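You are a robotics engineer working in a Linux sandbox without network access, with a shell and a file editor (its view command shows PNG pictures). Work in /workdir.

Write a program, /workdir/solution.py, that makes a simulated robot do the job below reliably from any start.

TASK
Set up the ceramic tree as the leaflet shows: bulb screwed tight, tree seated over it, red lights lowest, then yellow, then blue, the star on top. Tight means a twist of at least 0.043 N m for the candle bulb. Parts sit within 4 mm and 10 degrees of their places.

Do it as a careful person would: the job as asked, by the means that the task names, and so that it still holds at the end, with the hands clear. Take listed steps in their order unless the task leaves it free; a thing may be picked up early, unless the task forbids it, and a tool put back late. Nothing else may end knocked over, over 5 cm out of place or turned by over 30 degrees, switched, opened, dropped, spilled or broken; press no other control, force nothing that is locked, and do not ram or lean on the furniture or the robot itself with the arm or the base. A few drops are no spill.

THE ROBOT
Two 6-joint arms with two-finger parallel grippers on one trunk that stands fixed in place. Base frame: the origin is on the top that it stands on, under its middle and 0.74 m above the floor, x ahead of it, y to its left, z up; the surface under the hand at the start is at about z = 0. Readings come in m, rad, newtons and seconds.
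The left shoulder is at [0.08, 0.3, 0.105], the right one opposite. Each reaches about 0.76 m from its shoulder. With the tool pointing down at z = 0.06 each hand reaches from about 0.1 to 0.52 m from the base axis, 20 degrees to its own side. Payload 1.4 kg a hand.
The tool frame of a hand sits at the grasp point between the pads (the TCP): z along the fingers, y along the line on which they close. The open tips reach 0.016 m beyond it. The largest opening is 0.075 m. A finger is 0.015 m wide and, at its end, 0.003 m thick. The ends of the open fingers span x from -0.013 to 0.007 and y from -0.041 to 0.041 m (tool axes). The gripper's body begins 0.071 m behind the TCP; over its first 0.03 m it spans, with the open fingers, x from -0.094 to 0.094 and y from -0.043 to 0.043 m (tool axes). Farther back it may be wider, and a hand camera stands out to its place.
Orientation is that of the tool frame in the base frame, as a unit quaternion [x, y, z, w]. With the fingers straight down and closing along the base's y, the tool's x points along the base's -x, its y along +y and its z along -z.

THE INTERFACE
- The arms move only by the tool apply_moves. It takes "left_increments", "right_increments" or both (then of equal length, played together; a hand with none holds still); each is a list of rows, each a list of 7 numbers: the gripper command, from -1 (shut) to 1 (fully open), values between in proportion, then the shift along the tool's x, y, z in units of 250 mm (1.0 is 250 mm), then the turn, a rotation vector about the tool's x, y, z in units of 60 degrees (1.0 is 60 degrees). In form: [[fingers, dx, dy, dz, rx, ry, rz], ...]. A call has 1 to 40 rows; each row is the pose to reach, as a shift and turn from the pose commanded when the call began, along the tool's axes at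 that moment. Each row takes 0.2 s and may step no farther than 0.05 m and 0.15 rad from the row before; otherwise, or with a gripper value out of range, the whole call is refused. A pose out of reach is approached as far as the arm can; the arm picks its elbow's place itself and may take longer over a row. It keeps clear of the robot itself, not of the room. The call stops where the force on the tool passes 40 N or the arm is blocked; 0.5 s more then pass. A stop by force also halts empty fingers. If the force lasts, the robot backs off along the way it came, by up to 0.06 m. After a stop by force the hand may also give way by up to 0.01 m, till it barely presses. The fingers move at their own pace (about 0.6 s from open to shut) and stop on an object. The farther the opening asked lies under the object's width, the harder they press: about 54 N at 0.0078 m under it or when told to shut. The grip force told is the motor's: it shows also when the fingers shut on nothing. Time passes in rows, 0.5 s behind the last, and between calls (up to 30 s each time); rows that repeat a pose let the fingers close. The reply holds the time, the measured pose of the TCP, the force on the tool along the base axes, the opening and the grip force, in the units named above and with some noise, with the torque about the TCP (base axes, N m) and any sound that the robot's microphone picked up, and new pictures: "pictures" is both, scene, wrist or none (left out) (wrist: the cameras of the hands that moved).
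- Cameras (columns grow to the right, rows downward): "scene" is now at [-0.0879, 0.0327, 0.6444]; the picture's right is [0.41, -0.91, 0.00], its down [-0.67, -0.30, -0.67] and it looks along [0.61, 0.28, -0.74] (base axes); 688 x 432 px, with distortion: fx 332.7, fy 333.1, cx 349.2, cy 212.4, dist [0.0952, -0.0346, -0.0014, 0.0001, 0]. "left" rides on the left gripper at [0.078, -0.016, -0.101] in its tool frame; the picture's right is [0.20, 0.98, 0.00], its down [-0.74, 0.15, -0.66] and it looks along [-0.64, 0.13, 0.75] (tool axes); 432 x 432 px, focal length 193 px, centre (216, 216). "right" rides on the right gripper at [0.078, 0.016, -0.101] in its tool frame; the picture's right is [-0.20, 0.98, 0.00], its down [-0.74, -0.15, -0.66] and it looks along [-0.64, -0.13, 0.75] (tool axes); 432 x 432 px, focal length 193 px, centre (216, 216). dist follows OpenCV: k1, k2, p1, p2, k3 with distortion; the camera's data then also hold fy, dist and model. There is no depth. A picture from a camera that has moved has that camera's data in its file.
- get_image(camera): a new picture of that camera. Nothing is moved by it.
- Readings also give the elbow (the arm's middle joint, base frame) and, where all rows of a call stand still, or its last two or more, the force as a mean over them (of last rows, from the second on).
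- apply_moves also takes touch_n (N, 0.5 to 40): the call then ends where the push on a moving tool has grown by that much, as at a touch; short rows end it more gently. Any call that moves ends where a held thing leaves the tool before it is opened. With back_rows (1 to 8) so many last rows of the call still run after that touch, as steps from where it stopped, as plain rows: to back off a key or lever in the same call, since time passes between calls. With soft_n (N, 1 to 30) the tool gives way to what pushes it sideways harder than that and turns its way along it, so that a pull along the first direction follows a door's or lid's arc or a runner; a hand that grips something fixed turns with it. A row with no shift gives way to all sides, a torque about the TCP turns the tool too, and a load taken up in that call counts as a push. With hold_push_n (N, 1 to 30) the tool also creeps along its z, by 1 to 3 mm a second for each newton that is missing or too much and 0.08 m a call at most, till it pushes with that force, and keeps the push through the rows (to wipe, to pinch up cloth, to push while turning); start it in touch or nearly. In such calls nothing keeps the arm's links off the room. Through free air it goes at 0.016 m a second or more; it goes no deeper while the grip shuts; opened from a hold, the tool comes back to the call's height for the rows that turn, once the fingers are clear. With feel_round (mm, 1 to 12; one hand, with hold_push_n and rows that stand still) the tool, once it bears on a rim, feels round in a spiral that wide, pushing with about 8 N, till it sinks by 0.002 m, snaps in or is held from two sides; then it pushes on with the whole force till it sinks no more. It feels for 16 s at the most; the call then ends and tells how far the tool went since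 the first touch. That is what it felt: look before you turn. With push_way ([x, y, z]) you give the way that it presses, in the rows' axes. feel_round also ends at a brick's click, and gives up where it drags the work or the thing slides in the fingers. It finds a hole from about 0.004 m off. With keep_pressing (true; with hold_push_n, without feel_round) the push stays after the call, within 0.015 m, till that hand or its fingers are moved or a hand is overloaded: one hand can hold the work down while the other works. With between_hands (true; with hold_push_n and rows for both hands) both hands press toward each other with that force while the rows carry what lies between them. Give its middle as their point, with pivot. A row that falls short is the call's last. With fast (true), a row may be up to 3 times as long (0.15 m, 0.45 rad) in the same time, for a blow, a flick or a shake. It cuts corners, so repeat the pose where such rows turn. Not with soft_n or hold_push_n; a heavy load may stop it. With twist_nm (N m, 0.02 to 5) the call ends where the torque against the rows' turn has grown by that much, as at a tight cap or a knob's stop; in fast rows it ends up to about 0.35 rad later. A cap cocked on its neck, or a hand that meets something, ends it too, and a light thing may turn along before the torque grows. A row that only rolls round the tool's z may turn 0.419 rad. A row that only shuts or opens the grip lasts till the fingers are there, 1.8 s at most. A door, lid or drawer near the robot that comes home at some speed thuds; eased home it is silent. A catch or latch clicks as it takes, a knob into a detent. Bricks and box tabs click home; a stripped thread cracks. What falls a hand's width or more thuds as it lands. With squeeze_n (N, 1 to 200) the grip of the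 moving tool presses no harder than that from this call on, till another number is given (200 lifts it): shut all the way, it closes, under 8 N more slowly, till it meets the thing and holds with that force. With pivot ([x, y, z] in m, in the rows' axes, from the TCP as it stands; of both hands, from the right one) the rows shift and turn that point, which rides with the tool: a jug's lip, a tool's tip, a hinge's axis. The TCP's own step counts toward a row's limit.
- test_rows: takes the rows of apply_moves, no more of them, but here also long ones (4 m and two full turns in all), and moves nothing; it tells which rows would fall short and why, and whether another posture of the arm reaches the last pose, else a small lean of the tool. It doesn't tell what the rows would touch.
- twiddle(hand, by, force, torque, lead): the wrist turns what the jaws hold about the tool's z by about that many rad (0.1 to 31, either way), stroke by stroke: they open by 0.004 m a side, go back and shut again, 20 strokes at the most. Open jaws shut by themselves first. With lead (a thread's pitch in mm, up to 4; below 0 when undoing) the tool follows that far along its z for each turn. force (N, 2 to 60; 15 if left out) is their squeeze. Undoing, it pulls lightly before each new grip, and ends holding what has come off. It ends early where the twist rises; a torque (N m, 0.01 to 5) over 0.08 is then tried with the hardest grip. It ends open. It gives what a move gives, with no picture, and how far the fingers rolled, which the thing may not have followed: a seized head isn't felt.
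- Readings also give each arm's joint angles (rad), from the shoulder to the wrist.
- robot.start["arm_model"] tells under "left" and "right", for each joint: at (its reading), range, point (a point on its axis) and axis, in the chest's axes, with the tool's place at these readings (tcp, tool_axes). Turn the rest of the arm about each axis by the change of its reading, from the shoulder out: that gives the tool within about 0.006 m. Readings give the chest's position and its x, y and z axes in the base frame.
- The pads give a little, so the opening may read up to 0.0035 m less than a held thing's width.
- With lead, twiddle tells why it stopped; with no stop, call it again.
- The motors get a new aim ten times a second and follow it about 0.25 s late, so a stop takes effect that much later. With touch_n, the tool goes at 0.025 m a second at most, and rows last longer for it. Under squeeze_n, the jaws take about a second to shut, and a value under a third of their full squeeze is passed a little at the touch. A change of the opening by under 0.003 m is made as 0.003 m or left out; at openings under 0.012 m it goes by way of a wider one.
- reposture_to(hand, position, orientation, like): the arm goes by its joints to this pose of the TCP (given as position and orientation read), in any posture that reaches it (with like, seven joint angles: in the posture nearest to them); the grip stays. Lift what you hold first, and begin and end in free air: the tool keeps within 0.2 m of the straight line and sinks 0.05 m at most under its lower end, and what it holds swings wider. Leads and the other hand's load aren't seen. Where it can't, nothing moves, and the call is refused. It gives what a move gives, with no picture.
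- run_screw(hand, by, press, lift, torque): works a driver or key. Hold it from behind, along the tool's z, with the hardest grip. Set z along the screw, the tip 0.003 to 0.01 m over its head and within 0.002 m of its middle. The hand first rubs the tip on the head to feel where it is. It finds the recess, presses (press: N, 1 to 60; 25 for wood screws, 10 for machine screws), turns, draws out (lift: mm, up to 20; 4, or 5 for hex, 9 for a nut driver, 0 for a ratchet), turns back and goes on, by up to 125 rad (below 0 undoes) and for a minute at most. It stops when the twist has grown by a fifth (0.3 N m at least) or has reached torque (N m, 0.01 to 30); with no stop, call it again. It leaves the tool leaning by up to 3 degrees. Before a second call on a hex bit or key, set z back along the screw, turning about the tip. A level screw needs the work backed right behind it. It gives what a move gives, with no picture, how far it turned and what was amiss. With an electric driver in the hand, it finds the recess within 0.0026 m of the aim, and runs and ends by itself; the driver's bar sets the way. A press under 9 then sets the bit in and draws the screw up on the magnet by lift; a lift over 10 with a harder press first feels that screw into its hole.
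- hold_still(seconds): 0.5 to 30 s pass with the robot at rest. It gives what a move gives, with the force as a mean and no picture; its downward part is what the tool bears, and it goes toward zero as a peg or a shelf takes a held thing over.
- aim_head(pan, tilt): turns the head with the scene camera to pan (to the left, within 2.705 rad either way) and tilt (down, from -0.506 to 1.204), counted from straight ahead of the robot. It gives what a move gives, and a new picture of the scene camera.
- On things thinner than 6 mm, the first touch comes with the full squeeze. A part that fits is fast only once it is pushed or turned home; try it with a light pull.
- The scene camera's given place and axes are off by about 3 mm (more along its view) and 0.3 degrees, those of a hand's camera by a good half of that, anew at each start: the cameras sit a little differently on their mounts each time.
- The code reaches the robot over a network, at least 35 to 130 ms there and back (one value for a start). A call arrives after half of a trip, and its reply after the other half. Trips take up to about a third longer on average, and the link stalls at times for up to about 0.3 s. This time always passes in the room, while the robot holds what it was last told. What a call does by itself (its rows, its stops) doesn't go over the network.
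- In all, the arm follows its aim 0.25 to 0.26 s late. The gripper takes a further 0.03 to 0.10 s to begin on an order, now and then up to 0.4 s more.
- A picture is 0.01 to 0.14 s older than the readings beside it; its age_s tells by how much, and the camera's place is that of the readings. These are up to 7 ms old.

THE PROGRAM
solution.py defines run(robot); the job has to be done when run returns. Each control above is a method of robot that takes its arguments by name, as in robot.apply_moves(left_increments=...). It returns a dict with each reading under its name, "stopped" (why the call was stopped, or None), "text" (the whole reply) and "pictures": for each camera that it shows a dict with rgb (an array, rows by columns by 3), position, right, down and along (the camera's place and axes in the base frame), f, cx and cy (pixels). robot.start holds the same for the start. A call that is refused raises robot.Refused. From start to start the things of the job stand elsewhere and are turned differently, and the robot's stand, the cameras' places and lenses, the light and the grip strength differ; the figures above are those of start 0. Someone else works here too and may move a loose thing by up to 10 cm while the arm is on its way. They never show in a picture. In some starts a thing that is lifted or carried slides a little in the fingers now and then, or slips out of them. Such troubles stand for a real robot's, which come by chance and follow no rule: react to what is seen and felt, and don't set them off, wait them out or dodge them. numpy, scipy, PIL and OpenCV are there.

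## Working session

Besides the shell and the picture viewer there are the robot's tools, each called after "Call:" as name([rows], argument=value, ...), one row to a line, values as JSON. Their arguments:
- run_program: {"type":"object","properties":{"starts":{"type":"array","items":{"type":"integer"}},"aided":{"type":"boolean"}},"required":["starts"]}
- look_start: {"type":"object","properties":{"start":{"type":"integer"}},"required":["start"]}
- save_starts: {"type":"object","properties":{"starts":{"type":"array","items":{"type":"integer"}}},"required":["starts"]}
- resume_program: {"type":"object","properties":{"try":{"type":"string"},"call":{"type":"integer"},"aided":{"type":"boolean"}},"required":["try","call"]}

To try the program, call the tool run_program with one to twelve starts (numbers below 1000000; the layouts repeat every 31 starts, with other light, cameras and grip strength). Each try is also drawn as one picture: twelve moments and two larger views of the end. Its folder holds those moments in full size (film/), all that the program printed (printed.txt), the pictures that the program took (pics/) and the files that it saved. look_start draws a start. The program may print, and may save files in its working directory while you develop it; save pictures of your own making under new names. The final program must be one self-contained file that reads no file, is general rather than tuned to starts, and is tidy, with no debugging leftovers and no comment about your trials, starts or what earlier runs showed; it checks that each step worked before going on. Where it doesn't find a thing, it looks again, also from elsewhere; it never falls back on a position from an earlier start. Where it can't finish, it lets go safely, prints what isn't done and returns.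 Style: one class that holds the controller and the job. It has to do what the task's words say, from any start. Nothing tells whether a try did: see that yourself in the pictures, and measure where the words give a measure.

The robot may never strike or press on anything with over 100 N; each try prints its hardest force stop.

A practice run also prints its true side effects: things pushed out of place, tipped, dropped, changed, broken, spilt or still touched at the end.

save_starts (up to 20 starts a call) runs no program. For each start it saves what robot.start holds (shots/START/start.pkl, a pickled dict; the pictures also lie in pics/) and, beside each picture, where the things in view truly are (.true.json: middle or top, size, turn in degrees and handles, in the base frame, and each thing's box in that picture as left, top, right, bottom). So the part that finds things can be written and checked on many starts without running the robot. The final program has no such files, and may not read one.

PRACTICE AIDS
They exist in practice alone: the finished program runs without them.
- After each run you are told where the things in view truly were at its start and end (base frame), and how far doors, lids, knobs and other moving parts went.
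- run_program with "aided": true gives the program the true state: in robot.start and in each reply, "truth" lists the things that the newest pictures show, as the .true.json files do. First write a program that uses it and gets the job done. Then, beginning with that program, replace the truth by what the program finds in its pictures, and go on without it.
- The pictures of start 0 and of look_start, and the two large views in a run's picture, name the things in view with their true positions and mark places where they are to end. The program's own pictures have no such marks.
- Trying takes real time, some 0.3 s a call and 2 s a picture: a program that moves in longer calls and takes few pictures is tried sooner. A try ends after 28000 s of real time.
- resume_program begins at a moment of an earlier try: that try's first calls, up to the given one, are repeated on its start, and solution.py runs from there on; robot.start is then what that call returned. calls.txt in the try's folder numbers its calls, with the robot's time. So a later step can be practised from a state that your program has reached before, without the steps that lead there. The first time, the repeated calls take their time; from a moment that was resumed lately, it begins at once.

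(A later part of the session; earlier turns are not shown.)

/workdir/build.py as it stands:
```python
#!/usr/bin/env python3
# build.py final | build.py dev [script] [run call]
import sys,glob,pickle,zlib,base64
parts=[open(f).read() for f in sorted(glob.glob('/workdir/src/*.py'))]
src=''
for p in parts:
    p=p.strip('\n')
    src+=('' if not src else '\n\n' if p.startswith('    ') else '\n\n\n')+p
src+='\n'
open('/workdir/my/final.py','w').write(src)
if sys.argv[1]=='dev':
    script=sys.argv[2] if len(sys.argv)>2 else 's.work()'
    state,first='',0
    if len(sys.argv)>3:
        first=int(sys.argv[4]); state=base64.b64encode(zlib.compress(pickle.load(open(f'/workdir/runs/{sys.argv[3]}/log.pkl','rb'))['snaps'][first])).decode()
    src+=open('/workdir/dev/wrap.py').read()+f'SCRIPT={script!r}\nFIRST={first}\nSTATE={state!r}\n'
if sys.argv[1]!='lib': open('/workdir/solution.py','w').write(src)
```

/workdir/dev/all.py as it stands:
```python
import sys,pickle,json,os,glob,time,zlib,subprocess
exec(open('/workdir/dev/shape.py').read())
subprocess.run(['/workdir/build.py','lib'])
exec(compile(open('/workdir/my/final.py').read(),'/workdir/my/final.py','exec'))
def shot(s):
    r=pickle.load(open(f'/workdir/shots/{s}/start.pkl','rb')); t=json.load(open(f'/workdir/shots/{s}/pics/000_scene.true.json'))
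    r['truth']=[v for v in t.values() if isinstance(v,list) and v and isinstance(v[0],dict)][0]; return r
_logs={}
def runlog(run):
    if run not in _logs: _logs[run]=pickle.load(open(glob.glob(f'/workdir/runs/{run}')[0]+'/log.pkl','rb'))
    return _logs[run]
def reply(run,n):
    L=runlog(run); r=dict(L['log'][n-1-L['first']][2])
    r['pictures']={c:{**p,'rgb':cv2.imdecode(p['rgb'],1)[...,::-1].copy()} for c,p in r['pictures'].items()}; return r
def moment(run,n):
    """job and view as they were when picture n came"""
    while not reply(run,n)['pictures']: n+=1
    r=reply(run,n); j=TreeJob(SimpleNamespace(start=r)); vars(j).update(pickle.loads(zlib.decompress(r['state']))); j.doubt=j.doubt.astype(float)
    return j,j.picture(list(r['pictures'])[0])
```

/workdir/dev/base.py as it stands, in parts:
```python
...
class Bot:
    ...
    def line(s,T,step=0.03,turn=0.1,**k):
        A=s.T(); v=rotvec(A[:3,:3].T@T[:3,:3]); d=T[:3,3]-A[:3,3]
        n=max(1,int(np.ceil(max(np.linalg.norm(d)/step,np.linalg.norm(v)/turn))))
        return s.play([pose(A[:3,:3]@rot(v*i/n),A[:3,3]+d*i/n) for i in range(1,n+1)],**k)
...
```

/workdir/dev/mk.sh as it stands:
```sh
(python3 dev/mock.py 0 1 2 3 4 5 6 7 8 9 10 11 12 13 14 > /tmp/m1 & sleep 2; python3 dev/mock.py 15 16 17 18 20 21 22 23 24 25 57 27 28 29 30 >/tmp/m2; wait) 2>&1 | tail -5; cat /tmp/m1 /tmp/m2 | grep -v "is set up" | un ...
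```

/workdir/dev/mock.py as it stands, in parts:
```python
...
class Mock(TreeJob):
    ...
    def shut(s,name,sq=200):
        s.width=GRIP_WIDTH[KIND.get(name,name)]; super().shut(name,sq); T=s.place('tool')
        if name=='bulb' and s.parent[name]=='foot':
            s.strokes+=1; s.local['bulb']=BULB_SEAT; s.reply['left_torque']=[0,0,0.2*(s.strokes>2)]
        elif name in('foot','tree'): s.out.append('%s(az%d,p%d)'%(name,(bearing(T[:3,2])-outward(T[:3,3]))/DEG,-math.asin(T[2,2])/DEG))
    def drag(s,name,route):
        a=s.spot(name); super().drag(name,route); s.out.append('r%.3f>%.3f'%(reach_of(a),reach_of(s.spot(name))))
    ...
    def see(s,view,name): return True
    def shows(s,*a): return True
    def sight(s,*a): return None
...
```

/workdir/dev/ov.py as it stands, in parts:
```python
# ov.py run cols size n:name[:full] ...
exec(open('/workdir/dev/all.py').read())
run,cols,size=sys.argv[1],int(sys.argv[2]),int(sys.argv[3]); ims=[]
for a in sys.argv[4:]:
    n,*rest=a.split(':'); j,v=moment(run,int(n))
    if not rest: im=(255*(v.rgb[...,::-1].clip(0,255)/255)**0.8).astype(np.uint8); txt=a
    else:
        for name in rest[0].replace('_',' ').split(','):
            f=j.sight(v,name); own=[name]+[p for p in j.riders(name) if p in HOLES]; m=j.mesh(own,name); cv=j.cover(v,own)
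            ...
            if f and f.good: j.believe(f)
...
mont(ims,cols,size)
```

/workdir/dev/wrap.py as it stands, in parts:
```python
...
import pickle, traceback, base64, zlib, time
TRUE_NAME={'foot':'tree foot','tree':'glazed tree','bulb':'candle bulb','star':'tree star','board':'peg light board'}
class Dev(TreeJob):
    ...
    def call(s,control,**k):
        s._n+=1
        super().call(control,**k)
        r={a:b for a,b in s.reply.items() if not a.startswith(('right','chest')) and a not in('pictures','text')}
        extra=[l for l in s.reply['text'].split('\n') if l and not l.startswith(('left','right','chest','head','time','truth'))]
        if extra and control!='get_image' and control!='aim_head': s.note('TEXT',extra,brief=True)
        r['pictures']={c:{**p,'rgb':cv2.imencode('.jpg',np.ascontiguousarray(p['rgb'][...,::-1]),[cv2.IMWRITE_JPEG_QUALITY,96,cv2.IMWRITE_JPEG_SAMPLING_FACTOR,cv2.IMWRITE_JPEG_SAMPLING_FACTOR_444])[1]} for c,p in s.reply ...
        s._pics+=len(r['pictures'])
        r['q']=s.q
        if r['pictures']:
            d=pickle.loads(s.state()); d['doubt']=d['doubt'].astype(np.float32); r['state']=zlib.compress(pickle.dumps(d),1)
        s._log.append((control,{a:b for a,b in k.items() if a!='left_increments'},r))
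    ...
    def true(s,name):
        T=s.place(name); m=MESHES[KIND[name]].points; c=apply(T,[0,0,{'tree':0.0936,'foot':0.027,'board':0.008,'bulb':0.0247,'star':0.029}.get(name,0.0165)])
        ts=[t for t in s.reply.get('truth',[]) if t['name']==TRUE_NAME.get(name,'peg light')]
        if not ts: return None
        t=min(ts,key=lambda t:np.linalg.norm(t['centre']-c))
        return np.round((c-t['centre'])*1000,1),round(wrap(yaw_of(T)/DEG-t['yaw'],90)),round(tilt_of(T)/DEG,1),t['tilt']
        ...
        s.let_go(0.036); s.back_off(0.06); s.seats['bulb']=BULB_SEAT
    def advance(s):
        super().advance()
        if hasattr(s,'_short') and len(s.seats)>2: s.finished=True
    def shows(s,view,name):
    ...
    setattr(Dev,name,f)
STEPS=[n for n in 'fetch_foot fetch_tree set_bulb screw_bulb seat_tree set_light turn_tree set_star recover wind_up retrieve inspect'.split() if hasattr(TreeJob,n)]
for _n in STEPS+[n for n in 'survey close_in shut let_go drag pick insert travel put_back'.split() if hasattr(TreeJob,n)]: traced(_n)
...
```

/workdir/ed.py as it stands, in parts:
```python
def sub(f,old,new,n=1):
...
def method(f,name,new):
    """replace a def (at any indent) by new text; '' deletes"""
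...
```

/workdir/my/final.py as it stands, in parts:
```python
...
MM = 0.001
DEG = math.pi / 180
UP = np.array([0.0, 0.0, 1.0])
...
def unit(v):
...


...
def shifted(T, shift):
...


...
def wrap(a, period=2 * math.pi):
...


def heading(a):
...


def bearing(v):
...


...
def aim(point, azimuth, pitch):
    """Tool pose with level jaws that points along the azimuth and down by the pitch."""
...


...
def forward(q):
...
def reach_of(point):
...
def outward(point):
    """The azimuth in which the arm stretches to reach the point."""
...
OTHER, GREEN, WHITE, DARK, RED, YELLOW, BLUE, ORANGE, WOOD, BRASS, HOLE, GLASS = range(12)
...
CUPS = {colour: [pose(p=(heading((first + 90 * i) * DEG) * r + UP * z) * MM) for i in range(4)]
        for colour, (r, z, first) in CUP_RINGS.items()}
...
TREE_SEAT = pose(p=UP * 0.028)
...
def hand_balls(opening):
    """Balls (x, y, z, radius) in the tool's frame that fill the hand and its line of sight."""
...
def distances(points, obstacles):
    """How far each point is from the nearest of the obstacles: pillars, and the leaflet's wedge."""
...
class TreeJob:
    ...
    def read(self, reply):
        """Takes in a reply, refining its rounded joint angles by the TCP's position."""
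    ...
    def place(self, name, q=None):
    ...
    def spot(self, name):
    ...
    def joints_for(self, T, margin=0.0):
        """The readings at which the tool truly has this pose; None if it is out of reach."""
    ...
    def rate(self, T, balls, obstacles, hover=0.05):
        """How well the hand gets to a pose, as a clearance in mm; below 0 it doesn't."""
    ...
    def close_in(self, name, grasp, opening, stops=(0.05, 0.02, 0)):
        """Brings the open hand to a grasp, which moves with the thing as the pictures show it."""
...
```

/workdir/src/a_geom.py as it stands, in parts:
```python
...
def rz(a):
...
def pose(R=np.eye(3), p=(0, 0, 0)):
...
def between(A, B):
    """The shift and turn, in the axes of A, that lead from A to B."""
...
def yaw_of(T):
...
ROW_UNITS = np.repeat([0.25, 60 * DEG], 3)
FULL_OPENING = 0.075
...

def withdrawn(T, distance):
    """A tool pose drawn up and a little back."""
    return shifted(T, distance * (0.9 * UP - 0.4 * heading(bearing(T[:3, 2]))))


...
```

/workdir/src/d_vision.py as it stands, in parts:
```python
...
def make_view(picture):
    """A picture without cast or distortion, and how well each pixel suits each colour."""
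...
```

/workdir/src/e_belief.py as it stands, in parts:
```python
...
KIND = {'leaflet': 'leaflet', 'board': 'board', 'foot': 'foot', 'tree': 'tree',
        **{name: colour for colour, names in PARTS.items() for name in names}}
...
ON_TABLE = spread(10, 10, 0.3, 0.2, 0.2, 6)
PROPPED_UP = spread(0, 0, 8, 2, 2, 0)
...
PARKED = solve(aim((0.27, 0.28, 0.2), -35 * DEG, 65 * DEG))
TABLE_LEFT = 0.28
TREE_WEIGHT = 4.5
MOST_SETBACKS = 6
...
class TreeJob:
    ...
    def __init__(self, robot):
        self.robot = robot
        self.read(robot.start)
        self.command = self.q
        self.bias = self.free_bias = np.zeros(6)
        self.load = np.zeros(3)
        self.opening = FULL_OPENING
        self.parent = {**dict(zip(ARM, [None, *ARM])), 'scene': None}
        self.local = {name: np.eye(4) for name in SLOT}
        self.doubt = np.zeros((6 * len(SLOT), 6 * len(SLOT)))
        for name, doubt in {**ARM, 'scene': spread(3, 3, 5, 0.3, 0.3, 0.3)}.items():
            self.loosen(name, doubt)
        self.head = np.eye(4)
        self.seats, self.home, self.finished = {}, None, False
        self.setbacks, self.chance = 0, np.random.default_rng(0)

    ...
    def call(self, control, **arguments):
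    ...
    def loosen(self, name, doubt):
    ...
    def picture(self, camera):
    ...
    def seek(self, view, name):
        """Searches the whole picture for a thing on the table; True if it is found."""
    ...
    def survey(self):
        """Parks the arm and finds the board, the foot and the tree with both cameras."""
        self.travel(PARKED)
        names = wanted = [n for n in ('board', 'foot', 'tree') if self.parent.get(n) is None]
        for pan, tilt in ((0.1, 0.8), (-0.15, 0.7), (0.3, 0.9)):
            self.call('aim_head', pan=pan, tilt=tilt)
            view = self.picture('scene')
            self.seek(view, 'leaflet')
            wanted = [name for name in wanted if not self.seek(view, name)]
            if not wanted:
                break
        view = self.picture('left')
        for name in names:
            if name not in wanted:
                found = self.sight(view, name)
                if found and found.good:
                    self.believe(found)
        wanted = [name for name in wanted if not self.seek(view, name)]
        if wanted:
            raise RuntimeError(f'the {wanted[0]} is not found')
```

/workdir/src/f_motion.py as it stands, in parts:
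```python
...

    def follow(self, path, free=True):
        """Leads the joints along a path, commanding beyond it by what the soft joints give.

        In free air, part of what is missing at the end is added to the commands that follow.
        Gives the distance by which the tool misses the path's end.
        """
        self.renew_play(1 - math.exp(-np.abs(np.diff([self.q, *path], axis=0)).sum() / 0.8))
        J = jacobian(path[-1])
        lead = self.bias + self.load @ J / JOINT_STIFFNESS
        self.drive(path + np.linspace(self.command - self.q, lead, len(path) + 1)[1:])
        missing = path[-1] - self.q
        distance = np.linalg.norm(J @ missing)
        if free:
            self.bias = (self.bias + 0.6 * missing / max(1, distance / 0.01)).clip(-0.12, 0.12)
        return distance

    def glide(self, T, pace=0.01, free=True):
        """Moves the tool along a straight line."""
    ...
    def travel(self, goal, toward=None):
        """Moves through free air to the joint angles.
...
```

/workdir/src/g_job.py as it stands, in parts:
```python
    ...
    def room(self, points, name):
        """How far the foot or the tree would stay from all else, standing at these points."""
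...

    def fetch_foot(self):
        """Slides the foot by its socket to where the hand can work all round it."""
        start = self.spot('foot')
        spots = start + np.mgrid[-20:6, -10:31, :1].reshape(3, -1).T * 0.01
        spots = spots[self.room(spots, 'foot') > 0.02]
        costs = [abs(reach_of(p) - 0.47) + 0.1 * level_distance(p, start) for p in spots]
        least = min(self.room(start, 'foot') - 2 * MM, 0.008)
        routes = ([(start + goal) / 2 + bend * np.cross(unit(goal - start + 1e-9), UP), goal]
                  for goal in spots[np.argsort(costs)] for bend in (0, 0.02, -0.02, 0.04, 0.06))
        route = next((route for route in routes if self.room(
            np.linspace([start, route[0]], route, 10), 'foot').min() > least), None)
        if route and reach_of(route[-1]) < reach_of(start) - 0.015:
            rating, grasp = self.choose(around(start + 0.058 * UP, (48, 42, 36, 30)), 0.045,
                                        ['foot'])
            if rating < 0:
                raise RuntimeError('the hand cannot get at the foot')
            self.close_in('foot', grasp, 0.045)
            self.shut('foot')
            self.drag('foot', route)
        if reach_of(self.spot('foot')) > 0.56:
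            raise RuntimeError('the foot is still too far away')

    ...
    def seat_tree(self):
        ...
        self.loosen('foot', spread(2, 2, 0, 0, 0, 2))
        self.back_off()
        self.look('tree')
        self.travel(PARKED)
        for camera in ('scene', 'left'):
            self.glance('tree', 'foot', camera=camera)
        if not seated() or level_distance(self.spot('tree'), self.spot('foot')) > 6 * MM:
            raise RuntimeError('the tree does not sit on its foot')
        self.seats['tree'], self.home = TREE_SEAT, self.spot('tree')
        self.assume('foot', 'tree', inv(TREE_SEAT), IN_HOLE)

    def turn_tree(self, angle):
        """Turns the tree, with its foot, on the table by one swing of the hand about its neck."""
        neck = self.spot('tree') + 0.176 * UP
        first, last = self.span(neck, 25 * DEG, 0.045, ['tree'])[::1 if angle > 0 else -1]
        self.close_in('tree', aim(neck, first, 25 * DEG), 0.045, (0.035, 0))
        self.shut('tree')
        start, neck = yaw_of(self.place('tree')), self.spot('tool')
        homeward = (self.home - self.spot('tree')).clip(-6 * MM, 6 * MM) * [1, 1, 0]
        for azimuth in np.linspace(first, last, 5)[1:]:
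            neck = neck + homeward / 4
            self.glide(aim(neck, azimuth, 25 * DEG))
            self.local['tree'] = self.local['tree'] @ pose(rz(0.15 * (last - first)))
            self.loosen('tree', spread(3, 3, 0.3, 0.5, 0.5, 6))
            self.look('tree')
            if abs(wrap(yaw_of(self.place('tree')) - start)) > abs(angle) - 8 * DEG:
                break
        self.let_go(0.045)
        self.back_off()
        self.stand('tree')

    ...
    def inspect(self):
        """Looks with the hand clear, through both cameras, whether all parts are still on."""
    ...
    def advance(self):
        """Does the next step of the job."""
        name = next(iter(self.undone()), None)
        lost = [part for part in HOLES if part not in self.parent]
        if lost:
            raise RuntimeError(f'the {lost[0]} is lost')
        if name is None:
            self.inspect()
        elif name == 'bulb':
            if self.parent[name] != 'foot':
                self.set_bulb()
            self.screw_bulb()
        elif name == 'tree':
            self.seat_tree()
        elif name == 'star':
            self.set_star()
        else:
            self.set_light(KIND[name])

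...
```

```bash
cd /workdir; sed -i "s/'time','truth'))\]/'time','truth','stops so'))]/" dev/wrap.py; awk '$1>=25 && $1<=52' runs/025_start103/trace.txt | sed 's/ \+/ /g' | cut -c1-140; echo ...;  awk '$1>=79 && $1<=103' runs/025_start103/trace.txt | sed 's/ \+/ /g' | cut -c1-140
```

```text
25 saw foot sh 0.78 n 499 sur 0.6 [-0.1 0.1 0.5 0. -0.1 1.2] at [511.1 171.4 0.2] err [2.1 5.1 0.2] -1 0.6 0
25 > let_go t=50
26 move 3 by [0. 0. 0.] err [ 1. 3.5 -0.2] bias [ 2 6 0 -6 6 2] [-0.23, -0.36, -0.18]
28 move 12 by [-19.1 5.9 44.9] err [-1.8 1. 2.2] bias [0 1 0 0 4 1] 
29 saw foot sh 0.83 n 390 sur 0.9 [-1.9 -3.4 0.2 0.4 0.1 0.3] at [509.9 167.4 0. ] err [1. 1.4 0. ] -1 0.1 0
29 > fetch_tree t=57
29 > close_in tree t=57
29 > travel tree t=57
30 move 11 by [174.2 -94.1 34.7] err [ 0.8 -2.3 -0.8] bias [ 1 4 -2 -4 -3 -3] 
31 saw tree sh 0.68 n 669 sur 1.0 [ 0.9 -2.4 0.6 -0. -0. -0.6] at [762. -3.4 -0. ] err [ 1. -1.4 -0.4] 0 0.0 0
32 move 2 by [ 15.2 -11.6 1.4] err [-0.5 -0.8 -0.1] bias [ 2 3 2 -8 -3 -1] 
33 saw tree sh 0.67 n 676 sur 0.5 [ 0.6 -0.3 0.1 0. -0. -0.1] at [762.2 -3.3 -0.1] err [ 1.3 -1.4 -0.5] 0 0.0 0
34 move 2 by [12.7 -9.9 2. ] err [-0.3 0.8 -1.5] bias [ 1 3 3 -6 -2 -3] 
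35 saw tree sh 0.68 n 645 sur 0.8 [ 0.6 0.3 0.5 -0.1 -0.1 -0. ] at [762.2 -3.3 -0.1] err [ 1.3 -1.3 -0.5] 0 0.0 0
36 move 2 by [11.7 -7.9 0.2] err [-0.2 0. 0.7] bias [ 2 -1 12 -15 -1 -4] 
37 saw tree sh 0.66 n 684 sur 1.2 [ 1.1 -0.4 0.7 -0. -0. 0. ] at [762.5 -3.2 -0.1] err [ 1.5 -1.2 -0.5] 0 0.0 0
38 move 2 by [10.5 -8.3 2.1] err [ 0.2 -0.3 -1.4] bias [ 2 4 2 -6 -1 -4] 
39 saw tree sh 0.62 n 653 sur 0.8 [ 1.1 -0.4 -0. 0. -0. -0. ] at [762.7 -3.2 -0.1] err [ 1.7 -1.2 -0.5] 0 0.0 0
40 move 4 by [ 2.7 -2.4 0.2] err [ 0. 0.9 -0.2] bias [ 1 7 -6 3 -3 -5] 
41 saw tree sh 0.60 n 647 sur 1.4 [ 1.8 -0.3 0.2 -0. -0. 0. ] at [763. -3.1 -0.1] err [ 2. -1.1 -0.5] 0 0.0 0
42 move 7 by [ 10.7 -6.5 -27.3] err [ 0.9 -0.6 -0.9] bias [ 2 14 -18 9 -1 -5] 
43 saw tree sh 0.59 n 866 sur 2.3 [ 2.7 -1.5 0.4 -0.1 0. -0.1] at [763.5 -3. -0.1] err [ 2.5 -1. -0.5] 0 0.0 0
44 move 6 by [ 8.9 -6.1 -18.4] err [0.6 0.8 3.7] bias [ 1 2 2 -6 1 -4] 
45 move 4 by [0.1 0.9 3.3] err [-0.1 0.3 4.3] bias [ 1 -6 11 -11 3 -3] 
46 move 4 by [-0.2 0.4 4.3] err [-0.2 0.9 -4.2] bias [ 0 -4 13 -10 3 -1] 
47 move 4 by [-0.2 0.9 -4.2] err [ 0.7 -0.7 -2.1] bias [ 1 10 -12 5 3 0] 
48 move 4 by [ 0.7 -0.7 -2.1] err [ 0.1 -0.6 -7.9] bias [ 1 25 -32 18 4 1] 
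49 move 4 by [ 0. -0.6 -8. ] err [-1.8 -0.3 -2.2] bias [ 1 23 -26 20 1 1] 
50 move 4 by [-1.9 -0.2 -2.3] err [ 0.7 -0.1 15.1] bias [ 1 4 -2 2 0 1] 
51 sight left tree BAD sh 0.22 n 842 sur 2.6 [ 2. -1.5 1.9 0.3 -0.2 -0.3]
51 saw tree sh 0.59 n 858 sur 2.2 SLACK [14.7 -3.8 2.6 -0. -0.1 0. ] at [777.9 -7.8 -0.1] err [16.9 -5.9 -0.5] 0 0.0 0
51 SETBACK close_in a pose is out of reach
51 > recover t=89
52 move 12 by [-17.2 11.7 44.6] err [ 3.3 0.9 11.3] bias [ -2 0 -12 0 -1 -1] 
...
79 move 22 by [ 410.3 -183.6 -36.5] err [ 2. -3.9 -0.2] bias [ 0 5 -7 -3 0 0] 
80 saw tree sh 0.71 n 553 sur 0.6 [-0.9 -0.7 -0.1 -0. 0.1 -0.3] at [763.7 -1.9 -0.2] err [ 2.6 0.1 -0.6] 0 0.1 0
81 move 2 by [ 14.8 -15.7 -9. ] err [-0.2 -0.6 -0.5] bias [ 1 5 -6 -4 0 -1] 
82 saw tree sh 0.69 n 543 sur 0.4 [ 0.1 0.3 -0.3 0.1 0. -0. ] at [763.7 -1.9 -0.2] err [ 2.6 0.1 -0.6] 0 0.1 0
83 move 2 by [ 10.8 -13.3 -9.7] err [-0.7 -1.2 -0.6] bias [ 2 6 -9 0 4 3] 
84 saw tree sh 0.68 n 520 sur 0.6 [ 0.3 -0.3 0.1 0.1 -0.1 -0.1] at [763.8 -2. -0.2] err [ 2.7 0. -0.6] 0 0.1 0
85 move 2 by [ 9.1 -14. -9.9] err [-1. 1. -5.] bias [ 2 -1 15 -15 3 2] 
86 saw tree sh 0.64 n 593 sur 0.6 [ 0.6 0.2 0.3 -0. -0.1 0. ] at [763.8 -1.9 -0.2] err [ 2.7 0.1 -0.6] 0 0.1 0
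87 move 2 by [ 7.7 -11.8 -14.5] err [-0.9 -0.1 1.7] bias [ 1 -6 23 -20 -1 2] 
88 saw tree sh 0.61 n 678 sur 0.9 [ 1.1 -0.7 -0.2 -0.1 0. 0. ] at [764. -2. -0.2] err [ 2.9 0. -0.6] 0 0.1 0
89 move 4 by [-0.3 -0.7 2.1] err [0.5 0.2 4.6] bias [ 1 -2 4 -5 -1 1] 
90 saw tree sh 0.62 n 700 sur 0.9 [ 0.5 0.2 -0.5 -0. 0. -0. ] at [764.1 -2. -0.2] err [ 3. 0. -0.6] 0 0.1 0
91 move 6 by [ 10.9 -6.5 -22.4] err [ 1.1 -1.1 -6.9] bias [ 2 9 -3 -6 0 0] 
92 move 4 by [ 1. -1.1 -6.9] err [ 0.5 0. -0.5] bias [ 1 20 -29 14 0 0] 
93 saw tree sh 0.59 n 856 sur 2.3 [ 2.8 -1.6 0.3 -0.1 -0. -0.1] at [764.5 -2.1 -0.2] err [ 3.3 -0.1 -0.6] 0 0.1 0
94 move 6 by [ 8.9 -5.3 -17.4] err [ 3.8 -1.3 33.1] bias [ 1 8 -19 4 0 0] 
95 move 7 by [ 3.3 -1.1 32.9] err [-0.6 0.4 -2.9] bias [ 1 -5 13 -13 1 1] 
96 move 4 by [-0.8 0.4 -3. ] err [ -0.8 0.7 -12.4] bias [1 8 0 0 1 1] 
97 move 5 by [ -0.9 0.7 -12.5] err [ 0.5 -0.1 4.3] bias [ 1 5 0 -3 1 2] 
98 move 4 by [ 0.5 -0.1 4.2] err [ 1.3 0.2 17.8] bias [ 1 -11 19 -16 2 3] 
99 sight left tree BAD sh 0.17 n 906 sur 3.1 [ 1.8 -2.6 2. 0.3 -0.5 -0.4]
99 sight left tree BAD sh 0.18 n 932 sur 2.2 slack [-1.5 -3.6 1.6 0.4 -0.3 -7.1]
99 SETBACK close_in the tree is not seen where it should be
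99 > recover t=174
100 TEXT ['stops so far: 1', 'stopped in row 13 (left hand): the arm was blocked; the commanded pose is now the measured one']
100 SETBACK recover the arm stopped: stopped in row 13 (left hand): the arm was blocked; the commanded pose is now the measured one
100 > recover t=179
101 TEXT ['stops so far: 1']
101 move 12 by [-16.8 11.7 44.7] err [-2.8 1.1 -0.7] bias [ 0 -9 15 -2 -2 -1] 
102 TEXT ['stops so far: 1']
102 saw tree sh 0.76 n 258 sur 0.5 [ 2. 0.5 -1.5 0. 0. 0. ] at [764.6 -2. -0.2] err [ 3.5 0. -0.6] 0 0.1 0
102 > survey t=183
102 > travel t=183
103 TEXT ['stops so far: 1']
103 move 24 by [-434.4 228.2 55.5] err [-1.5 1. 2.9] bias [-1 -4 3 12 1 -2] 
```

```bash
cd /workdir && cat > /tmp/t5.py <<'EOF'
exec(open('/workdir/dev/all.py').read())
np.set_printoptions(precision=3,suppress=True,linewidth=200)
run='025_start103'
for n in [*range(42,51),*range(92,99),*range(140,150)]:
    r=runlog(run)['log'][n-1][2]
    if 'goal' in r: print(n,r['q'],'goal',r['goal'][1:4],'cmd',r['command'][1:4],'pitch %.0f'%(-math.asin(forward(r['q'])[2,2])/DEG),r['left_contact_force'],r['left_position'][2])
print('straight',math.atan2(.06,.245))
for run in sorted(os.path.basename(p) for p in glob.glob('/workdir/runs/02[2-5]_*')):
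    ns=[int(l.split()[0]) for l in open(f'/workdir/runs/{run}/trace.txt') if '> shut cup' in l]
    out=[]
    for n in ns:
        r=runlog(run)['log'][n-1][2]; out.append('e%.2f w%.2f p%.0f'%(r['q'][2],r['q'][3],-math.asin(forward(r['q'])[2,2])/DEG))
    print(run[9:],*out,end='; '); _logs.clear()
EOF
python3 /tmp/t5.py; python3 dev/ov.py 025_start103 4 400 43:tree:f 51:tree:f:e 93:tree:f 99:tree:f:e
```

```text
42 [ 0.316  1.148  0.62   0.141  1.316 -0.04 ] goal [1.159 0.6   0.15 ] cmd [1.166 0.594 0.153] pitch 19 [-1.1, 0.7, 1.0] 0.1051
44 [ 0.322  1.281  0.433  0.204  1.319 -0.04 ] goal [1.262 0.465 0.18 ] cmd [1.276 0.448 0.188] pitch 19 [-6.4, 2.5, 0.3] 0.0831
45 [ 0.321  1.272  0.459  0.185  1.319 -0.04 ] goal [1.258 0.474 0.177] cmd [1.26  0.476 0.171] pitch 19 [-3.2, 1.2, -0.7] 0.0821
46 [ 0.323  1.253  0.473  0.175  1.321 -0.04 ] goal [1.257 0.476 0.176] cmd [1.251 0.487 0.166] pitch 18 [9.0, -2.2, -1.0] 0.0905
47 [ 0.321  1.234  0.518  0.152  1.321 -0.04 ] goal [1.257 0.477 0.176] cmd [1.253 0.49  0.166] pitch 18 [-10.4, 4.2, -1.1] 0.0884
48 [ 0.321  1.23   0.51   0.154  1.321 -0.04 ] goal [1.257 0.477 0.176] cmd [1.266 0.465 0.18 ] pitch 18 [-5.9, 2.6, 0.8] 0.0942
49 [ 0.321  1.261  0.468  0.171  1.326 -0.038] goal [1.256 0.479 0.175] cmd [1.281 0.447 0.193] pitch 18 [-3.8, 1.7, 0.7] 0.0884
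50 [ 0.323  1.301  0.42   0.222  1.326 -0.037] goal [1.255 0.48  0.175] cmd [1.278 0.454 0.195] pitch 21 [6.8, -2.6, -0.4] 0.0711
92 [ 0.317  1.162  0.593  0.15   1.316 -0.038] goal [1.181 0.55  0.183] cmd [1.19  0.547 0.177] pitch 19 [-0.5, 0.0, 0.6] 0.1051
94 [ 0.321  1.376  0.309  0.291  1.319 -0.038] goal [1.31  0.364 0.237] cmd [1.33  0.335 0.251] pitch 22 [3.0, 0.4, -1.1] 0.0544
95 [ 0.321  1.323  0.328  0.258  1.319 -0.038] goal [1.301 0.382 0.23 ] cmd [1.309 0.363 0.234] pitch 19 [3.2, -0.8, -0.2] 0.0902
96 [ 0.321  1.271  0.415  0.201  1.319 -0.038] goal [1.298 0.387 0.227] cmd [1.293 0.401 0.214] pitch 18 [-9.2, 2.2, 0.3] 0.0997
97 [ 0.321  1.302  0.389  0.23   1.319 -0.038] goal [1.297 0.389 0.227] cmd [1.305 0.39  0.226] pitch 19 [5.1, -2.2, 0.7] 0.0829
98 [ 0.321  1.345  0.336  0.265  1.319 -0.038] goal [1.297 0.391 0.226] cmd [1.302 0.391 0.224] pitch 21 [4.5, -1.9, -1.8] 0.0694
141 [0.368 1.212 0.56  0.133 1.536 0.017] goal [1.204 0.577 0.126] cmd [1.2   0.603 0.113] pitch 19 [12.2, -4.1, -0.6] 0.0872
142 [0.367 1.212 0.563 0.131 1.536 0.017] goal [1.205 0.576 0.127] cmd [1.197 0.612 0.11 ] pitch 19 [2.3, -1.2, 0.9] 0.0859
145 [ 0.365  0.932  1.129 -0.169  1.538  0.017] goal [ 0.932  1.112 -0.135] cmd [ 0.911  1.153 -0.158] pitch 18 [11.1, -4.6, -1.3] 0.0825
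147 [ 0.362  0.756  1.438 -0.286  1.536  0.017] goal [ 0.764  1.42  -0.273] cmd [ 0.744  1.452 -0.275] pitch 19 [3.0, -2.1, 0.5] 0.0815
149 [ 0.361  0.672  1.588 -0.351  1.532  0.016] goal [ 0.676  1.576 -0.341] cmd [ 0.661  1.598 -0.335] pitch 19 [2.9, -1.3, -0.4] 0.081
straight 0.2401710078601731
0 e0.84 w0.06 p18; 11 e1.16 w-0.12 p18; 18 e1.01 w0.03 p20; 21 e0.67 w-0.02 p13; 22 e0.56 w-0.28 p1; 23 e0.67 w0.19 p20; 24 e0.71 w0.12 p20; 25 e0.63 w0.12 p17; 27 e0.92 w0.00 p17; 28 e1.04 w-0.01 p22; 29 e1.03 w-0.01 p19; 30 e0.71 w0.16 p20; 31 e0.84 w0.06 p18; 32 e0.76 w0.14 p20; 33 e0.56 w0.08 p15; 34 e0.96 w-0.06 p14; 35 e0.49 w0.30 p22; 36 e0.54 w0.22 p19; 37 e0.84 w0.08 p19; 44 e0.49 w0.10 p15; 47 e1.10 w-0.07 p17; 50; 51 e1.05 w-0.02 p19; 57 e0.75 w-0.04 p12; 102 e0.38 w0.29 p20; 103 e0.56 w0.13 p19; 109 e1.11 w-0.09 p17; 111 e1.01 w0.03 p21; 38 e1.05 w-0.16 p12; 39 e0.66 w0.14 p18; 45 e0.64 w0.04 p16; 57 e0.65 w0.12 p17; 75 e0.53 w0.07 p15; 
```

View /workdir/my/m.jpg

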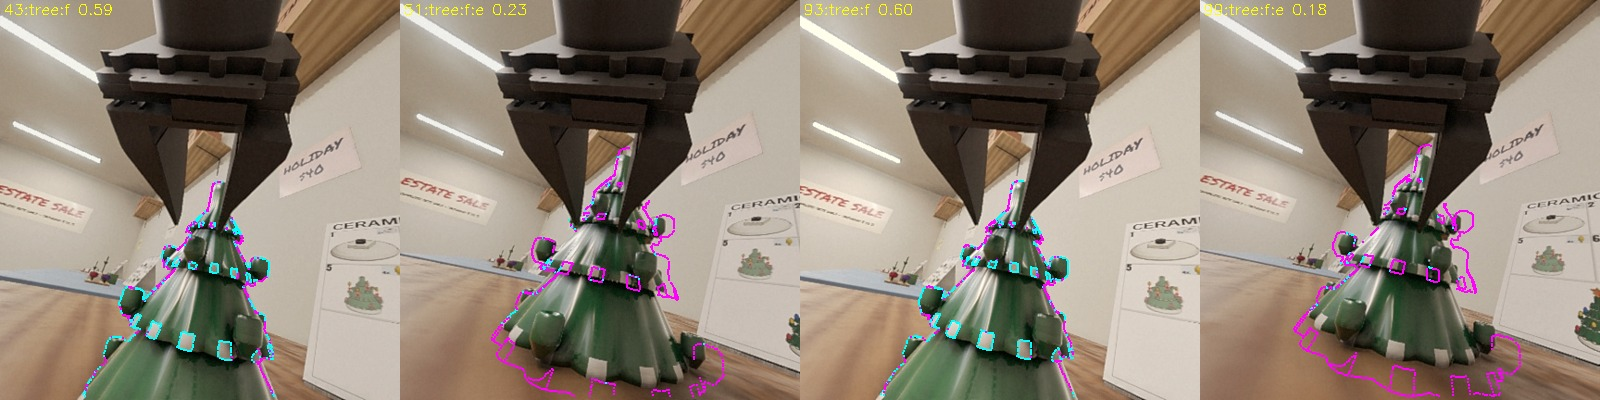

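```bash
cd /workdir && cat > /tmp/e5.py <<'EOF'
from ed import *
method('g_job.py','fetch_tree','''
    def cup_grasps(self):
        """The grasps of the tree's upper cups that are within reach, each with a cost.

        Square and steep ones cost less; so does a bent elbow, as the stretched arm sways.
        """
        tree, balls, obstacles = self.place('tree'), hand_balls(0.03), self.obstacles(['tree'])
        for cup, turn, pitch in itertools.product(CUPS[BLUE], range(-20, 21, 10),
                                                  (20, 14, 8, 2, -4)):
            out = tree[:3, :3] @ unit(cup[:3, 3] * [1, 1, 0])
            azimuth = outward(tree[:3, 3]) + turn * DEG
            askew = abs(wrap(bearing(-out) - azimuth))
            short = (7 + 4 * askew) * MM * heading(azimuth)
            grasp = aim(tree[:3, 3] + 0.046 * out + 0.105 * UP - short, azimuth, pitch * DEG)
            if askew < 50 * DEG and self.rate(grasp, balls, obstacles) > 0:
                stretch = max(0.8 - self.joints_for(grasp)[2], 0)
                yield 20 * askew - pitch / 2 + 150 * stretch ** 2, grasp

    def fetch_tree(self):
        """Slides the tree by one of its upper cups to where its neck is within reach."""
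        for _ in range(4):
            start = self.spot('tree')
            if reach_of(start) < 0.695:
                return
            options, least = [], min(self.room(start, 'tree') - 2 * MM, 0.005)
            balls, obstacles = hand_balls(0.03), self.obstacles(['tree'])
            for (cost, grasp), slant in itertools.product(self.cup_grasps(), (0, -25, 25, -50)):
                way = outward(start) + slant * DEG
                cost += 12 * abs(wrap(bearing(grasp[:3, 2]) - way))
                for shift in np.arange(-0.02, -0.2, -0.02)[:, None] * heading(way):
                    rating = self.rate(shifted(grasp, shift), balls, obstacles)
                    if rating < 3 or self.room(start + shift, 'tree') < least:
                        break
                    reach = reach_of(start + shift)
                    options.append((cost + max(reach, 0.68) / MM, grasp, start + shift))
                    if reach < 0.68:
                        break
            if not options:
                break
            _, grasp, goal = min(options, key=lambda option: option[0])
            self.close_in('tree', grasp, 0.03)
            self.shut('cup')
            self.drag('tree', [goal])
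        raise RuntimeError('the tree is still too far away')
''')
sub('g_job.py','''                cost += 12 * abs(wrap(bearing(grasp[:3, 2]) - way))
''','''                cost += 0.2 * abs(slant)
''')
sub('g_job.py','yield 20 * askew - pitch / 2 + 150','yield 20 * askew + abs(turn) / 5 - pitch / 2 + 150')
s=open('/workdir/dev/mock.py').read()
s=s.replace("elif name in('foot','tree'): s.out.append('%s(az%d,p%d)'%(name,(bearing(T[:3,2])-outward(T[:3,3]))/DEG,-math.asin(T[2,2])/DEG))","elif name in('foot','tree','cup'): s.out.append('%s(az%d,p%d,e%.2f)'%(name,(bearing(T[:3,2])-outward(T[:3,3]))/DEG,-math.asin(T[2,2])/DEG,s.q[2]))")
s=s.replace("    def shows(s,*a)","    def advance(s):\n        super().advance(); s.finished|='SHORT' in os.environ and 'tree' in s.seats\n    def shows(s,*a)")
open('/workdir/dev/mock.py','w').write(s)
EOF
PYTHONPATH=/workdir python3 /tmp/e5.py; SHORT=1 bash dev/mk.sh | sed 's/screw[0-9:]* //g; s/foot([^)]*)//' | cut -c1-110; awk '$1>=28 && $1<=75' runs/025_start75/trace.txt | grep "saw tree\|>" | sed 's/ \+/ /g; s/sur.*at/at/' | cut -c1-100 | tail -14
```

```text
0  r0.575>0.489 cup(az21,p20,e0.77) r0.747>0.667 tree(az0,p20,e1.03) [ 0.43 -0.01] 97 65 1s
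1  r0.572>0.468 cup(az-22,p20,e0.81) r0.740>0.680 tree(az0,p19,e0.90) [0.48 0.09] 97 65 2s
2  r0.590>0.469 cup(az12,p14,e0.81) r0.764>0.664 tree(az0,p19,e1.05) [0.51 0.16] 99 67 2s
3  r0.567>0.479 cup(az-22,p19,e0.72) r0.745>0.665 tree(az0,p19,e1.04) [0.53 0.21] 97 65 2s
4  r0.582>0.470 cup(az-11,p19,e0.87) r0.754>0.674 tree(az0,p19,e0.96) [0.51 0.18] 97 65 1s
5  r0.556>0.476 cup(az2,p20,e0.78) r0.756>0.676 tree(az0,p19,e0.94) [0.5 0.11] 95 63 2s
6  r0.592>0.472 cup(az-22,p20,e0.82) r0.741>0.661 tree(az0,p19,e1.08) [0.49 0.11] 97 65 2s
7  r0.593>0.471 cup(az0,p20,e0.79) r0.765>0.665 tree(az0,p20,e1.05) [ 0.39 -0.03] 99 67 2s
8  r0.591>0.472 cup(az-11,p19,e0.74) r0.763>0.663 tree(az0,p19,e1.06) [0.51 0.17] 100 68 2s
9  r0.566>0.470 cup(az-10,p13,e0.74) r0.781>0.661 tree(az0,p19,e1.08) [0.52 0.19] 98 66 2s
10  r0.598>0.469 cup(az-1,p19,e0.77) r0.763>0.663 tree(az0,p20,e1.06) [0.51 0.18] 100 68 2s
11  r0.565>0.470 cup(az0,p19,e1.14) r0.732>0.672 tree(az0,p20,e0.98) [0.51 0.17] 97 65 1s
12  r0.589>0.469 cup(az0,p14,e0.82) r0.780>0.673 tree(az0,p19,e0.97) [0.5 0.13] 98 66 2s
13  r0.578>0.472 cup(az-1,p13,e0.72) r0.785>0.684 tree(az0,p19,e0.85) [0.5 0.13] 100 68 2s
14  r0.565>0.469 cup(az-1,p13,e0.87) r0.772>0.672 tree(az0,p19,e0.97) [0.5 0.14] 98 66 2s
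15  r0.595>0.470 cup(az-22,p19,e0.86) r0.739>0.679 tree(az0,p19,e0.90) [0.51 0.16] 99 67 2s
16  r0.567>0.470 cup(az-22,p19,e1.02) r0.722>0.662 tree(az0,p19,e1.07) [0.5 0.13] 97 65 2s
17  r0.597>0.470 cup(az0,p19,e0.91) r0.756>0.676 tree(az0,p19,e0.94) [0.49 0.11] 97 65 2s
18  r0.575>0.470 cup(az-22,p20,e1.07) r0.716>0.676 tree(az0,p19,e0.93) [0.42 0. ] 96 64 2s
20  r0.594>0.489 cup(az-1,p19,e1.19) r0.722>0.662 tree(az0,p19,e1.07) [0.54 0.2 ] 99 67 1s
21  r0.583>0.472 cup(az0,p13,e0.73) r0.786>0.666 tree(az0,p19,e1.04) [ 0.38 -0.05] 100 68 2s
22  r0.571>0.472 cup(az-11,p1,e0.76) r0.802>0.678 tree(az0,p19,e0.92) [0.5 0.14] 99 67 1s
23  r0.579>0.470 cup(az-1,p19,e0.95) r0.747>0.667 tree(az0,p19,e1.03) [0.52 0.19] 97 65 1s
24  r0.591>0.469 cup(az0,p19,e0.73) r0.769>0.669 tree(az0,p19,e1.01) [0.51 0.17] 100 68 2s
25  r0.590>0.470 cup(az-1,p19,e0.60) r0.774>0.674 tree(az0,p20,e0.96) [0.49 0.12] 98 66 2s
57  r0.583>0.472 cup(az-12,p13,e0.84) r0.765>0.665 tree(az0,p19,e1.04) [0.5 0.12] 98 66 2s
27  r0.596>0.468 cup(az-22,p19,e0.79) r0.738>0.678 tree(az0,p19,e0.91) [0.5 0.13] 97 65 2s
28  r0.589>0.470 cup(az0,p19,e1.14) r0.732>0.679 tree(az0,p19,e0.91) [0.5 0.14] 97 65 1s
29  r0.580>0.471 cup(az-21,p20,e1.02) r0.725>0.665 tree(az0,p19,e1.04) [0.51 0.17] 97 65 1s
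30  r0.577>0.467 cup(az11,p20,e0.90) r0.751>0.671 tree(az0,p19,e0.99) [0.48 0.1 ] 97 65 1s
52 saw tree sh 0.57 n 767 at [769.7 -22.6 -0. ] err [-6.2 0.6 -0.4] 0 0.1 0
52 > shut cup t=86
53 > drag tree t=88
55 saw tree sh 0.56 n 777 at [756. 6.9 -0. ] err [-4. 3.8 -0.4] 0 0.1 0
57 saw tree sh 0.58 n 835 at [745.5 41.1 0. ] err [-4.4 4. -0.4] 0 0.1 0
59 saw tree sh 0.62 n 804 at [739. 84.8 0.1] err [-4.4 4. -0.3] 0 0.3 0
61 saw tree sh 0.62 n 792 at [729.1 124.8 0.1] err [-4.4 3.9 -0.3] 1 0.3 0
63 saw tree sh 0.63 n 769 at [722.1 153.2 0.1] err [-4.5 4.1 -0.3] 0 0.4 0
63 > let_go t=109
67 saw tree sh 0.65 n 666 at [721.1 150.6 -0. ] err [-5. 1.5 -0.4] 0 0.0 0
67 > pick bulb t=116
67 > close_in board t=116
67 > travel board t=116
74 > shut bulb 15 t=131
```

```bash
cd /workdir && cp -r src /tmp/src025 && cat > /tmp/e6.py <<'EOF'
from ed import *
sub('g_job.py','max(0.8 - self.joints_for(grasp)[2], 0)','max(0.9 - self.joints_for(grasp)[2], 0)')
sub('g_job.py','''            for (cost, grasp), slant in itertools.product(self.cup_grasps(), (0, -25, 25, -50)):
''','''            for (cost, grasp), slant in itertools.product(self.cup_grasps(), range(-72, 25, 24)):
''')
sub('g_job.py','''                    rating = self.rate(shifted(grasp, shift), balls, obstacles)
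                    if rating < 3 or self.room(start + shift, 'tree') < least:
                        break
                    reach = reach_of(start + shift)
''','''                    room, reach = self.room(start + shift, 'tree'), reach_of(start + shift)
                    if room < least or self.rate(shifted(grasp, shift), balls, obstacles) < 3:
                        break
                    cost += 4 * max(5 - room / MM, 0)
''')
sub('f_motion.py','''    def follow(self, path, free=True):
''','''    def glide_right(self, T):
        """Moves the right hand, shut, along a straight line."""
        steps = np.linspace(0, between(self.right_command, T) / ROW_UNITS, 21)[1:]
        self.call('apply_moves', right_increments=[[-1, *row] for row in steps.tolist()])
        self.right_command = right_pose(self.reply) if self.reply['stopped'] else T
        if self.reply['stopped']:
            raise RuntimeError(f"the right arm stopped: {self.reply['stopped']}")

    def follow(self, path, free=True):
''')
sub('a_geom.py','''def withdrawn(T, distance):
''','''def right_pose(reply):
    """The pose of the right tool, as it is read."""
    return pose(Rotation.from_quat(reply['right_orientation']).as_matrix(), reply['right_position'])


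def withdrawn(T, distance):
''')
sub('e_belief.py','''        self.command = self.q
''','''        self.command, self.right_command = self.q, right_pose(self.reply)
''')
sub('e_belief.py','self.seats, self.home, self.finished = {}, None, False','''self.seats, self.homes, self.finished = {}, {}, False''')
sub('g_job.py',"self.seats['tree'], self.home = TREE_SEAT","self.seats['tree'], self.homes['tree'] = TREE_SEAT")
sub('g_job.py',"(self.home - self.spot('tree'))","(self.homes['tree'] - self.spot('tree'))")
sub('e_belief.py','''TABLE_LEFT = 0.28
''','''RIGHT_TUCKED = aim((0.27, -0.33, 0.19), 0, 65 * DEG)
WORKPLACE = np.array([0.5, 0.13, 0.03])
TABLE_LEFT = 0.28
''')
sub('e_belief.py','''        if wanted:
            raise RuntimeError(f'the {wanted[0]} is not found')''','''        if wanted and not self.barred():
            raise RuntimeError(f'the {wanted[0]} is not found')''')
sub('g_job.py','''    def fetch_foot(self):
''','''    def barred(self):
        """Whether the leaflet stands across the place where the work is to begin."""
        return not self.seats and distances(WORKPLACE, self.obstacles(KIND)) < 0.07

    def beside_leaflet(self, side, gap):
        """The tool pose with its fingers beside the leaflet's left (-1) or right (1) edge."""
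        T = self.place('leaflet')
        T = pose(rz(yaw_of(T)), T[:3, 3] * [1, 1, 0])
        return T @ aim((side * (0.217 + gap), -0.005, 0.14), 0, 35 * DEG)

    def shove_leaflet(self, side, glide, goal):
        """Pushes the leaflet by one of its edges until its middle is abreast of a point."""
        for _ in range(12):
            way = -side * heading(yaw_of(self.place('leaflet')))
            distance = min((goal - self.spot('leaflet')) @ way, 0.05)
            if distance < 8 * MM:
                glide(self.beside_leaflet(side, 0.03))
                return
            glide(self.beside_leaflet(side, -distance))
            self.local['leaflet'] = shifted(self.local['leaflet'], distance * way)
            self.loosen('leaflet', ON_TABLE + PROPPED_UP)
            if not self.seek(self.picture('scene'), 'leaflet'):
                break
        raise RuntimeError('the leaflet does not slide as it should')

    def clear_leaflet(self):
        """Slides the leaflet to the right, out of the left arm's way."""
        home = self.homes.setdefault('leaflet', self.place('leaflet'))
        self.glide_right(RIGHT_TUCKED)
        self.opening = 0
        self.travel(self.joints_for(self.beside_leaflet(-1, 0.03)))
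        self.shove_leaflet(-1, self.glide, np.array([home[0, 3], -0.21, 0]))
        self.opening = FULL_OPENING
        self.survey()

    def fetch_foot(self):
''')
sub('g_job.py','''        if name is None:
            self.inspect()
''','''        if self.barred():
            self.clear_leaflet()
        elif name is None:
            self.inspect()
''')
s=open('/workdir/dev/wrap.py').read()
s=s.replace("retrieve inspect","retrieve inspect clear_leaflet return_leaflet push_tree").replace("'board':'peg light board'}","'board':'peg light board','leaflet':'tree leaflet'}").replace("'star':0.029}","'star':0.029,'leaflet':0.133}")
open('/workdir/dev/wrap.py','w').write(s)
EOF
PYTHONPATH=/workdir python3 /tmp/e6.py; SHORT=1 python3 dev/mock.py 13 25; ALL=1 python3 dev/mock.py 19; cat > /tmp/t6.py <<'EOF'
exec(open('/workdir/dev/all.py').read())
r=shot(112); p=r['pictures']['scene']; v=make_view(p)
K=np.array([[p['f'],0,p['cx']],[0,p['fy'],p['cy']],[0,0,1]])
for uv in ((395,55),(645,430),(570,318),(122,360),(185,70)):
    d=cv2.undistortPoints(np.array([[uv]],float),K,np.array(p['dist']))[0,0]; ray=v.told[:3,:3]@[*d,1]; print((v.told[:3,3]-ray*v.told[2,3]/ray[2]).round(3))
EOF
python3 /tmp/t6.py
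```

```text
The tree is set up.
13 foot(az0,p48,e1.19) r0.578>0.472 cup(az-11,p7,e0.85) r0.785>0.750 cup(az-12,p19,e0.85) r0.750>0.670 screw58:119 screw58:119 tree(az0,p19,e1.00) [0.5  0.13] 113 78 2s
The tree is set up.
25 foot(az0,p48,e1.09) r0.590>0.470 cup(az-11,p13,e0.80) r0.774>0.666 screw58:119 screw58:119 tree(az0,p19,e1.03) [0.49 0.12] 98 66 2s
Setback: a pose is out of reach.
Setback: a pose is out of reach.
Setback: a pose is out of reach.
Setback: a pose is out of reach.
Setback: a pose is out of reach.
Setback: a pose is out of reach.
Not done: bulb, tree, red light 1, red light 2, red light 3, red light 4, yellow light 1, yellow light 2, yellow light 3, yellow light 4, blue light 1, blue light 2, blue light 3, blue light 4, star.
19 [0.59 0.03] 25 17 0s
[ 1.24 -0.48  0.  ]
[-0.1  -0.49  0.  ]
[ 0.09 -0.49  0.  ]
[0.18 0.35 0.  ]
[1.26 0.36 0.  ]
```

```bash
cd /workdir && sed -i 's/-0.005, 0.14), 0, 35 \* DEG)/-0.005, 0.14), 90 * DEG, 35 * DEG)/' src/g_job.py && ALL=1 python3 dev/mock.py 19 | cut -c1-400; ./build.py dev "s.short()"
```

```text
The tree is set up.
19 foot(az-29,p41,e1.07) r0.597>0.470 cup(az-11,p19,e0.80) r0.756>0.676 screw58:119 screw58:119 tree(az0,p19,e0.94) r4/42 r4/42 r1/42  T-72 r1/42 y4/46 y4/46 y1/50  T54 y2/50 b4/50 b4/50 b2/42 b1/42 star0,42 [0.5  0.14] 382 219 26s
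```

Call:
run_program(starts=[50], aided=true)

```text
start 50: the program ran to its end; ended at 351 s after 203 calls; force stops 0; side effects: none; picture: runs/026_start50/film.png
truly, at the start (base frame, m): tree foot middle [0.592, 0.029, 0.027], turned -178.0 degrees; glazed tree middle [0.764, 0.024, 0.094], turned 177.0 degrees; peg light middle [0.313, 0.165, 0.022], turned -130.0 degrees; peg light middle [0.329, 0.111, 0.022], turned -129.0 degrees; peg light middle [0.346, 0.056, 0.022], turned -133.0 degrees; peg light middle [0.256, 0.059, 0.022], turned -114.0 degrees; peg light middle [0.38, 0.125, 0.025], turned -127.0 degrees; peg light middle [0.289, 0.128, 0.026], turned -126.0 degrees; peg light middle [0.31, 0.075, 0.022], turned -130.0 degrees; peg light middle [0.327, 0.021, 0.022], turned -138.0 degrees; peg light middle [0.348, 0.146, 0.022], turned -130.0 degrees; peg light middle [0.365, 0.091, 0.022], turned -130.0 degrees; peg light middle [0.272, 0.093, 0.024], turned -129.0 degrees; peg light middle [0.291, 0.04, 0.022], turned -129.0 degrees; tree star middle [0.302, -0.016, 0.035], turned -125.0 degrees; candle bulb middle [0.243, 0.015, 0.029], turned -128.0 degrees
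truly, at the end (base frame, m): tree foot middle [0.5, 0.135, 0.027], turned -169.0 degrees; glazed tree middle [0.499, 0.135, 0.122], turned -170.0 degrees; peg light middle [0.313, 0.165, 0.022], turned -130.0 degrees; peg light middle [0.329, 0.111, 0.022], turned -129.0 degrees; peg light middle [0.437, 0.178, 0.056], turned -109.0 degrees; peg light middle [0.256, 0.059, 0.022], turned -115.0 degrees; peg light middle [0.361, 0.105, 0.022], turned -59.0 degrees; peg light middle [0.31, 0.076, 0.022], turned -130.0 degrees; peg light middle [0.327, 0.021, 0.022], turned -138.0 degrees; peg light middle [0.348, 0.146, 0.022], turned -130.0 degrees; peg light middle [0.36, 0.09, 0.026], turned 140.0 degrees; peg light middle [0.275, 0.094, 0.022], turned -130.0 degrees; peg light middle [0.291, 0.04, 0.022], turned -130.0 degrees; tree star middle [0.301, -0.016, 0.035], turned -125.0 degrees; peg light board middle [0.308, 0.071, 0.008], turned -119.0 degrees; tree leaflet middle [0.451, -0.209, 0.133], turned -84.0 degrees
The tree is set up.

calls 203 pics 82 cpu 29
```

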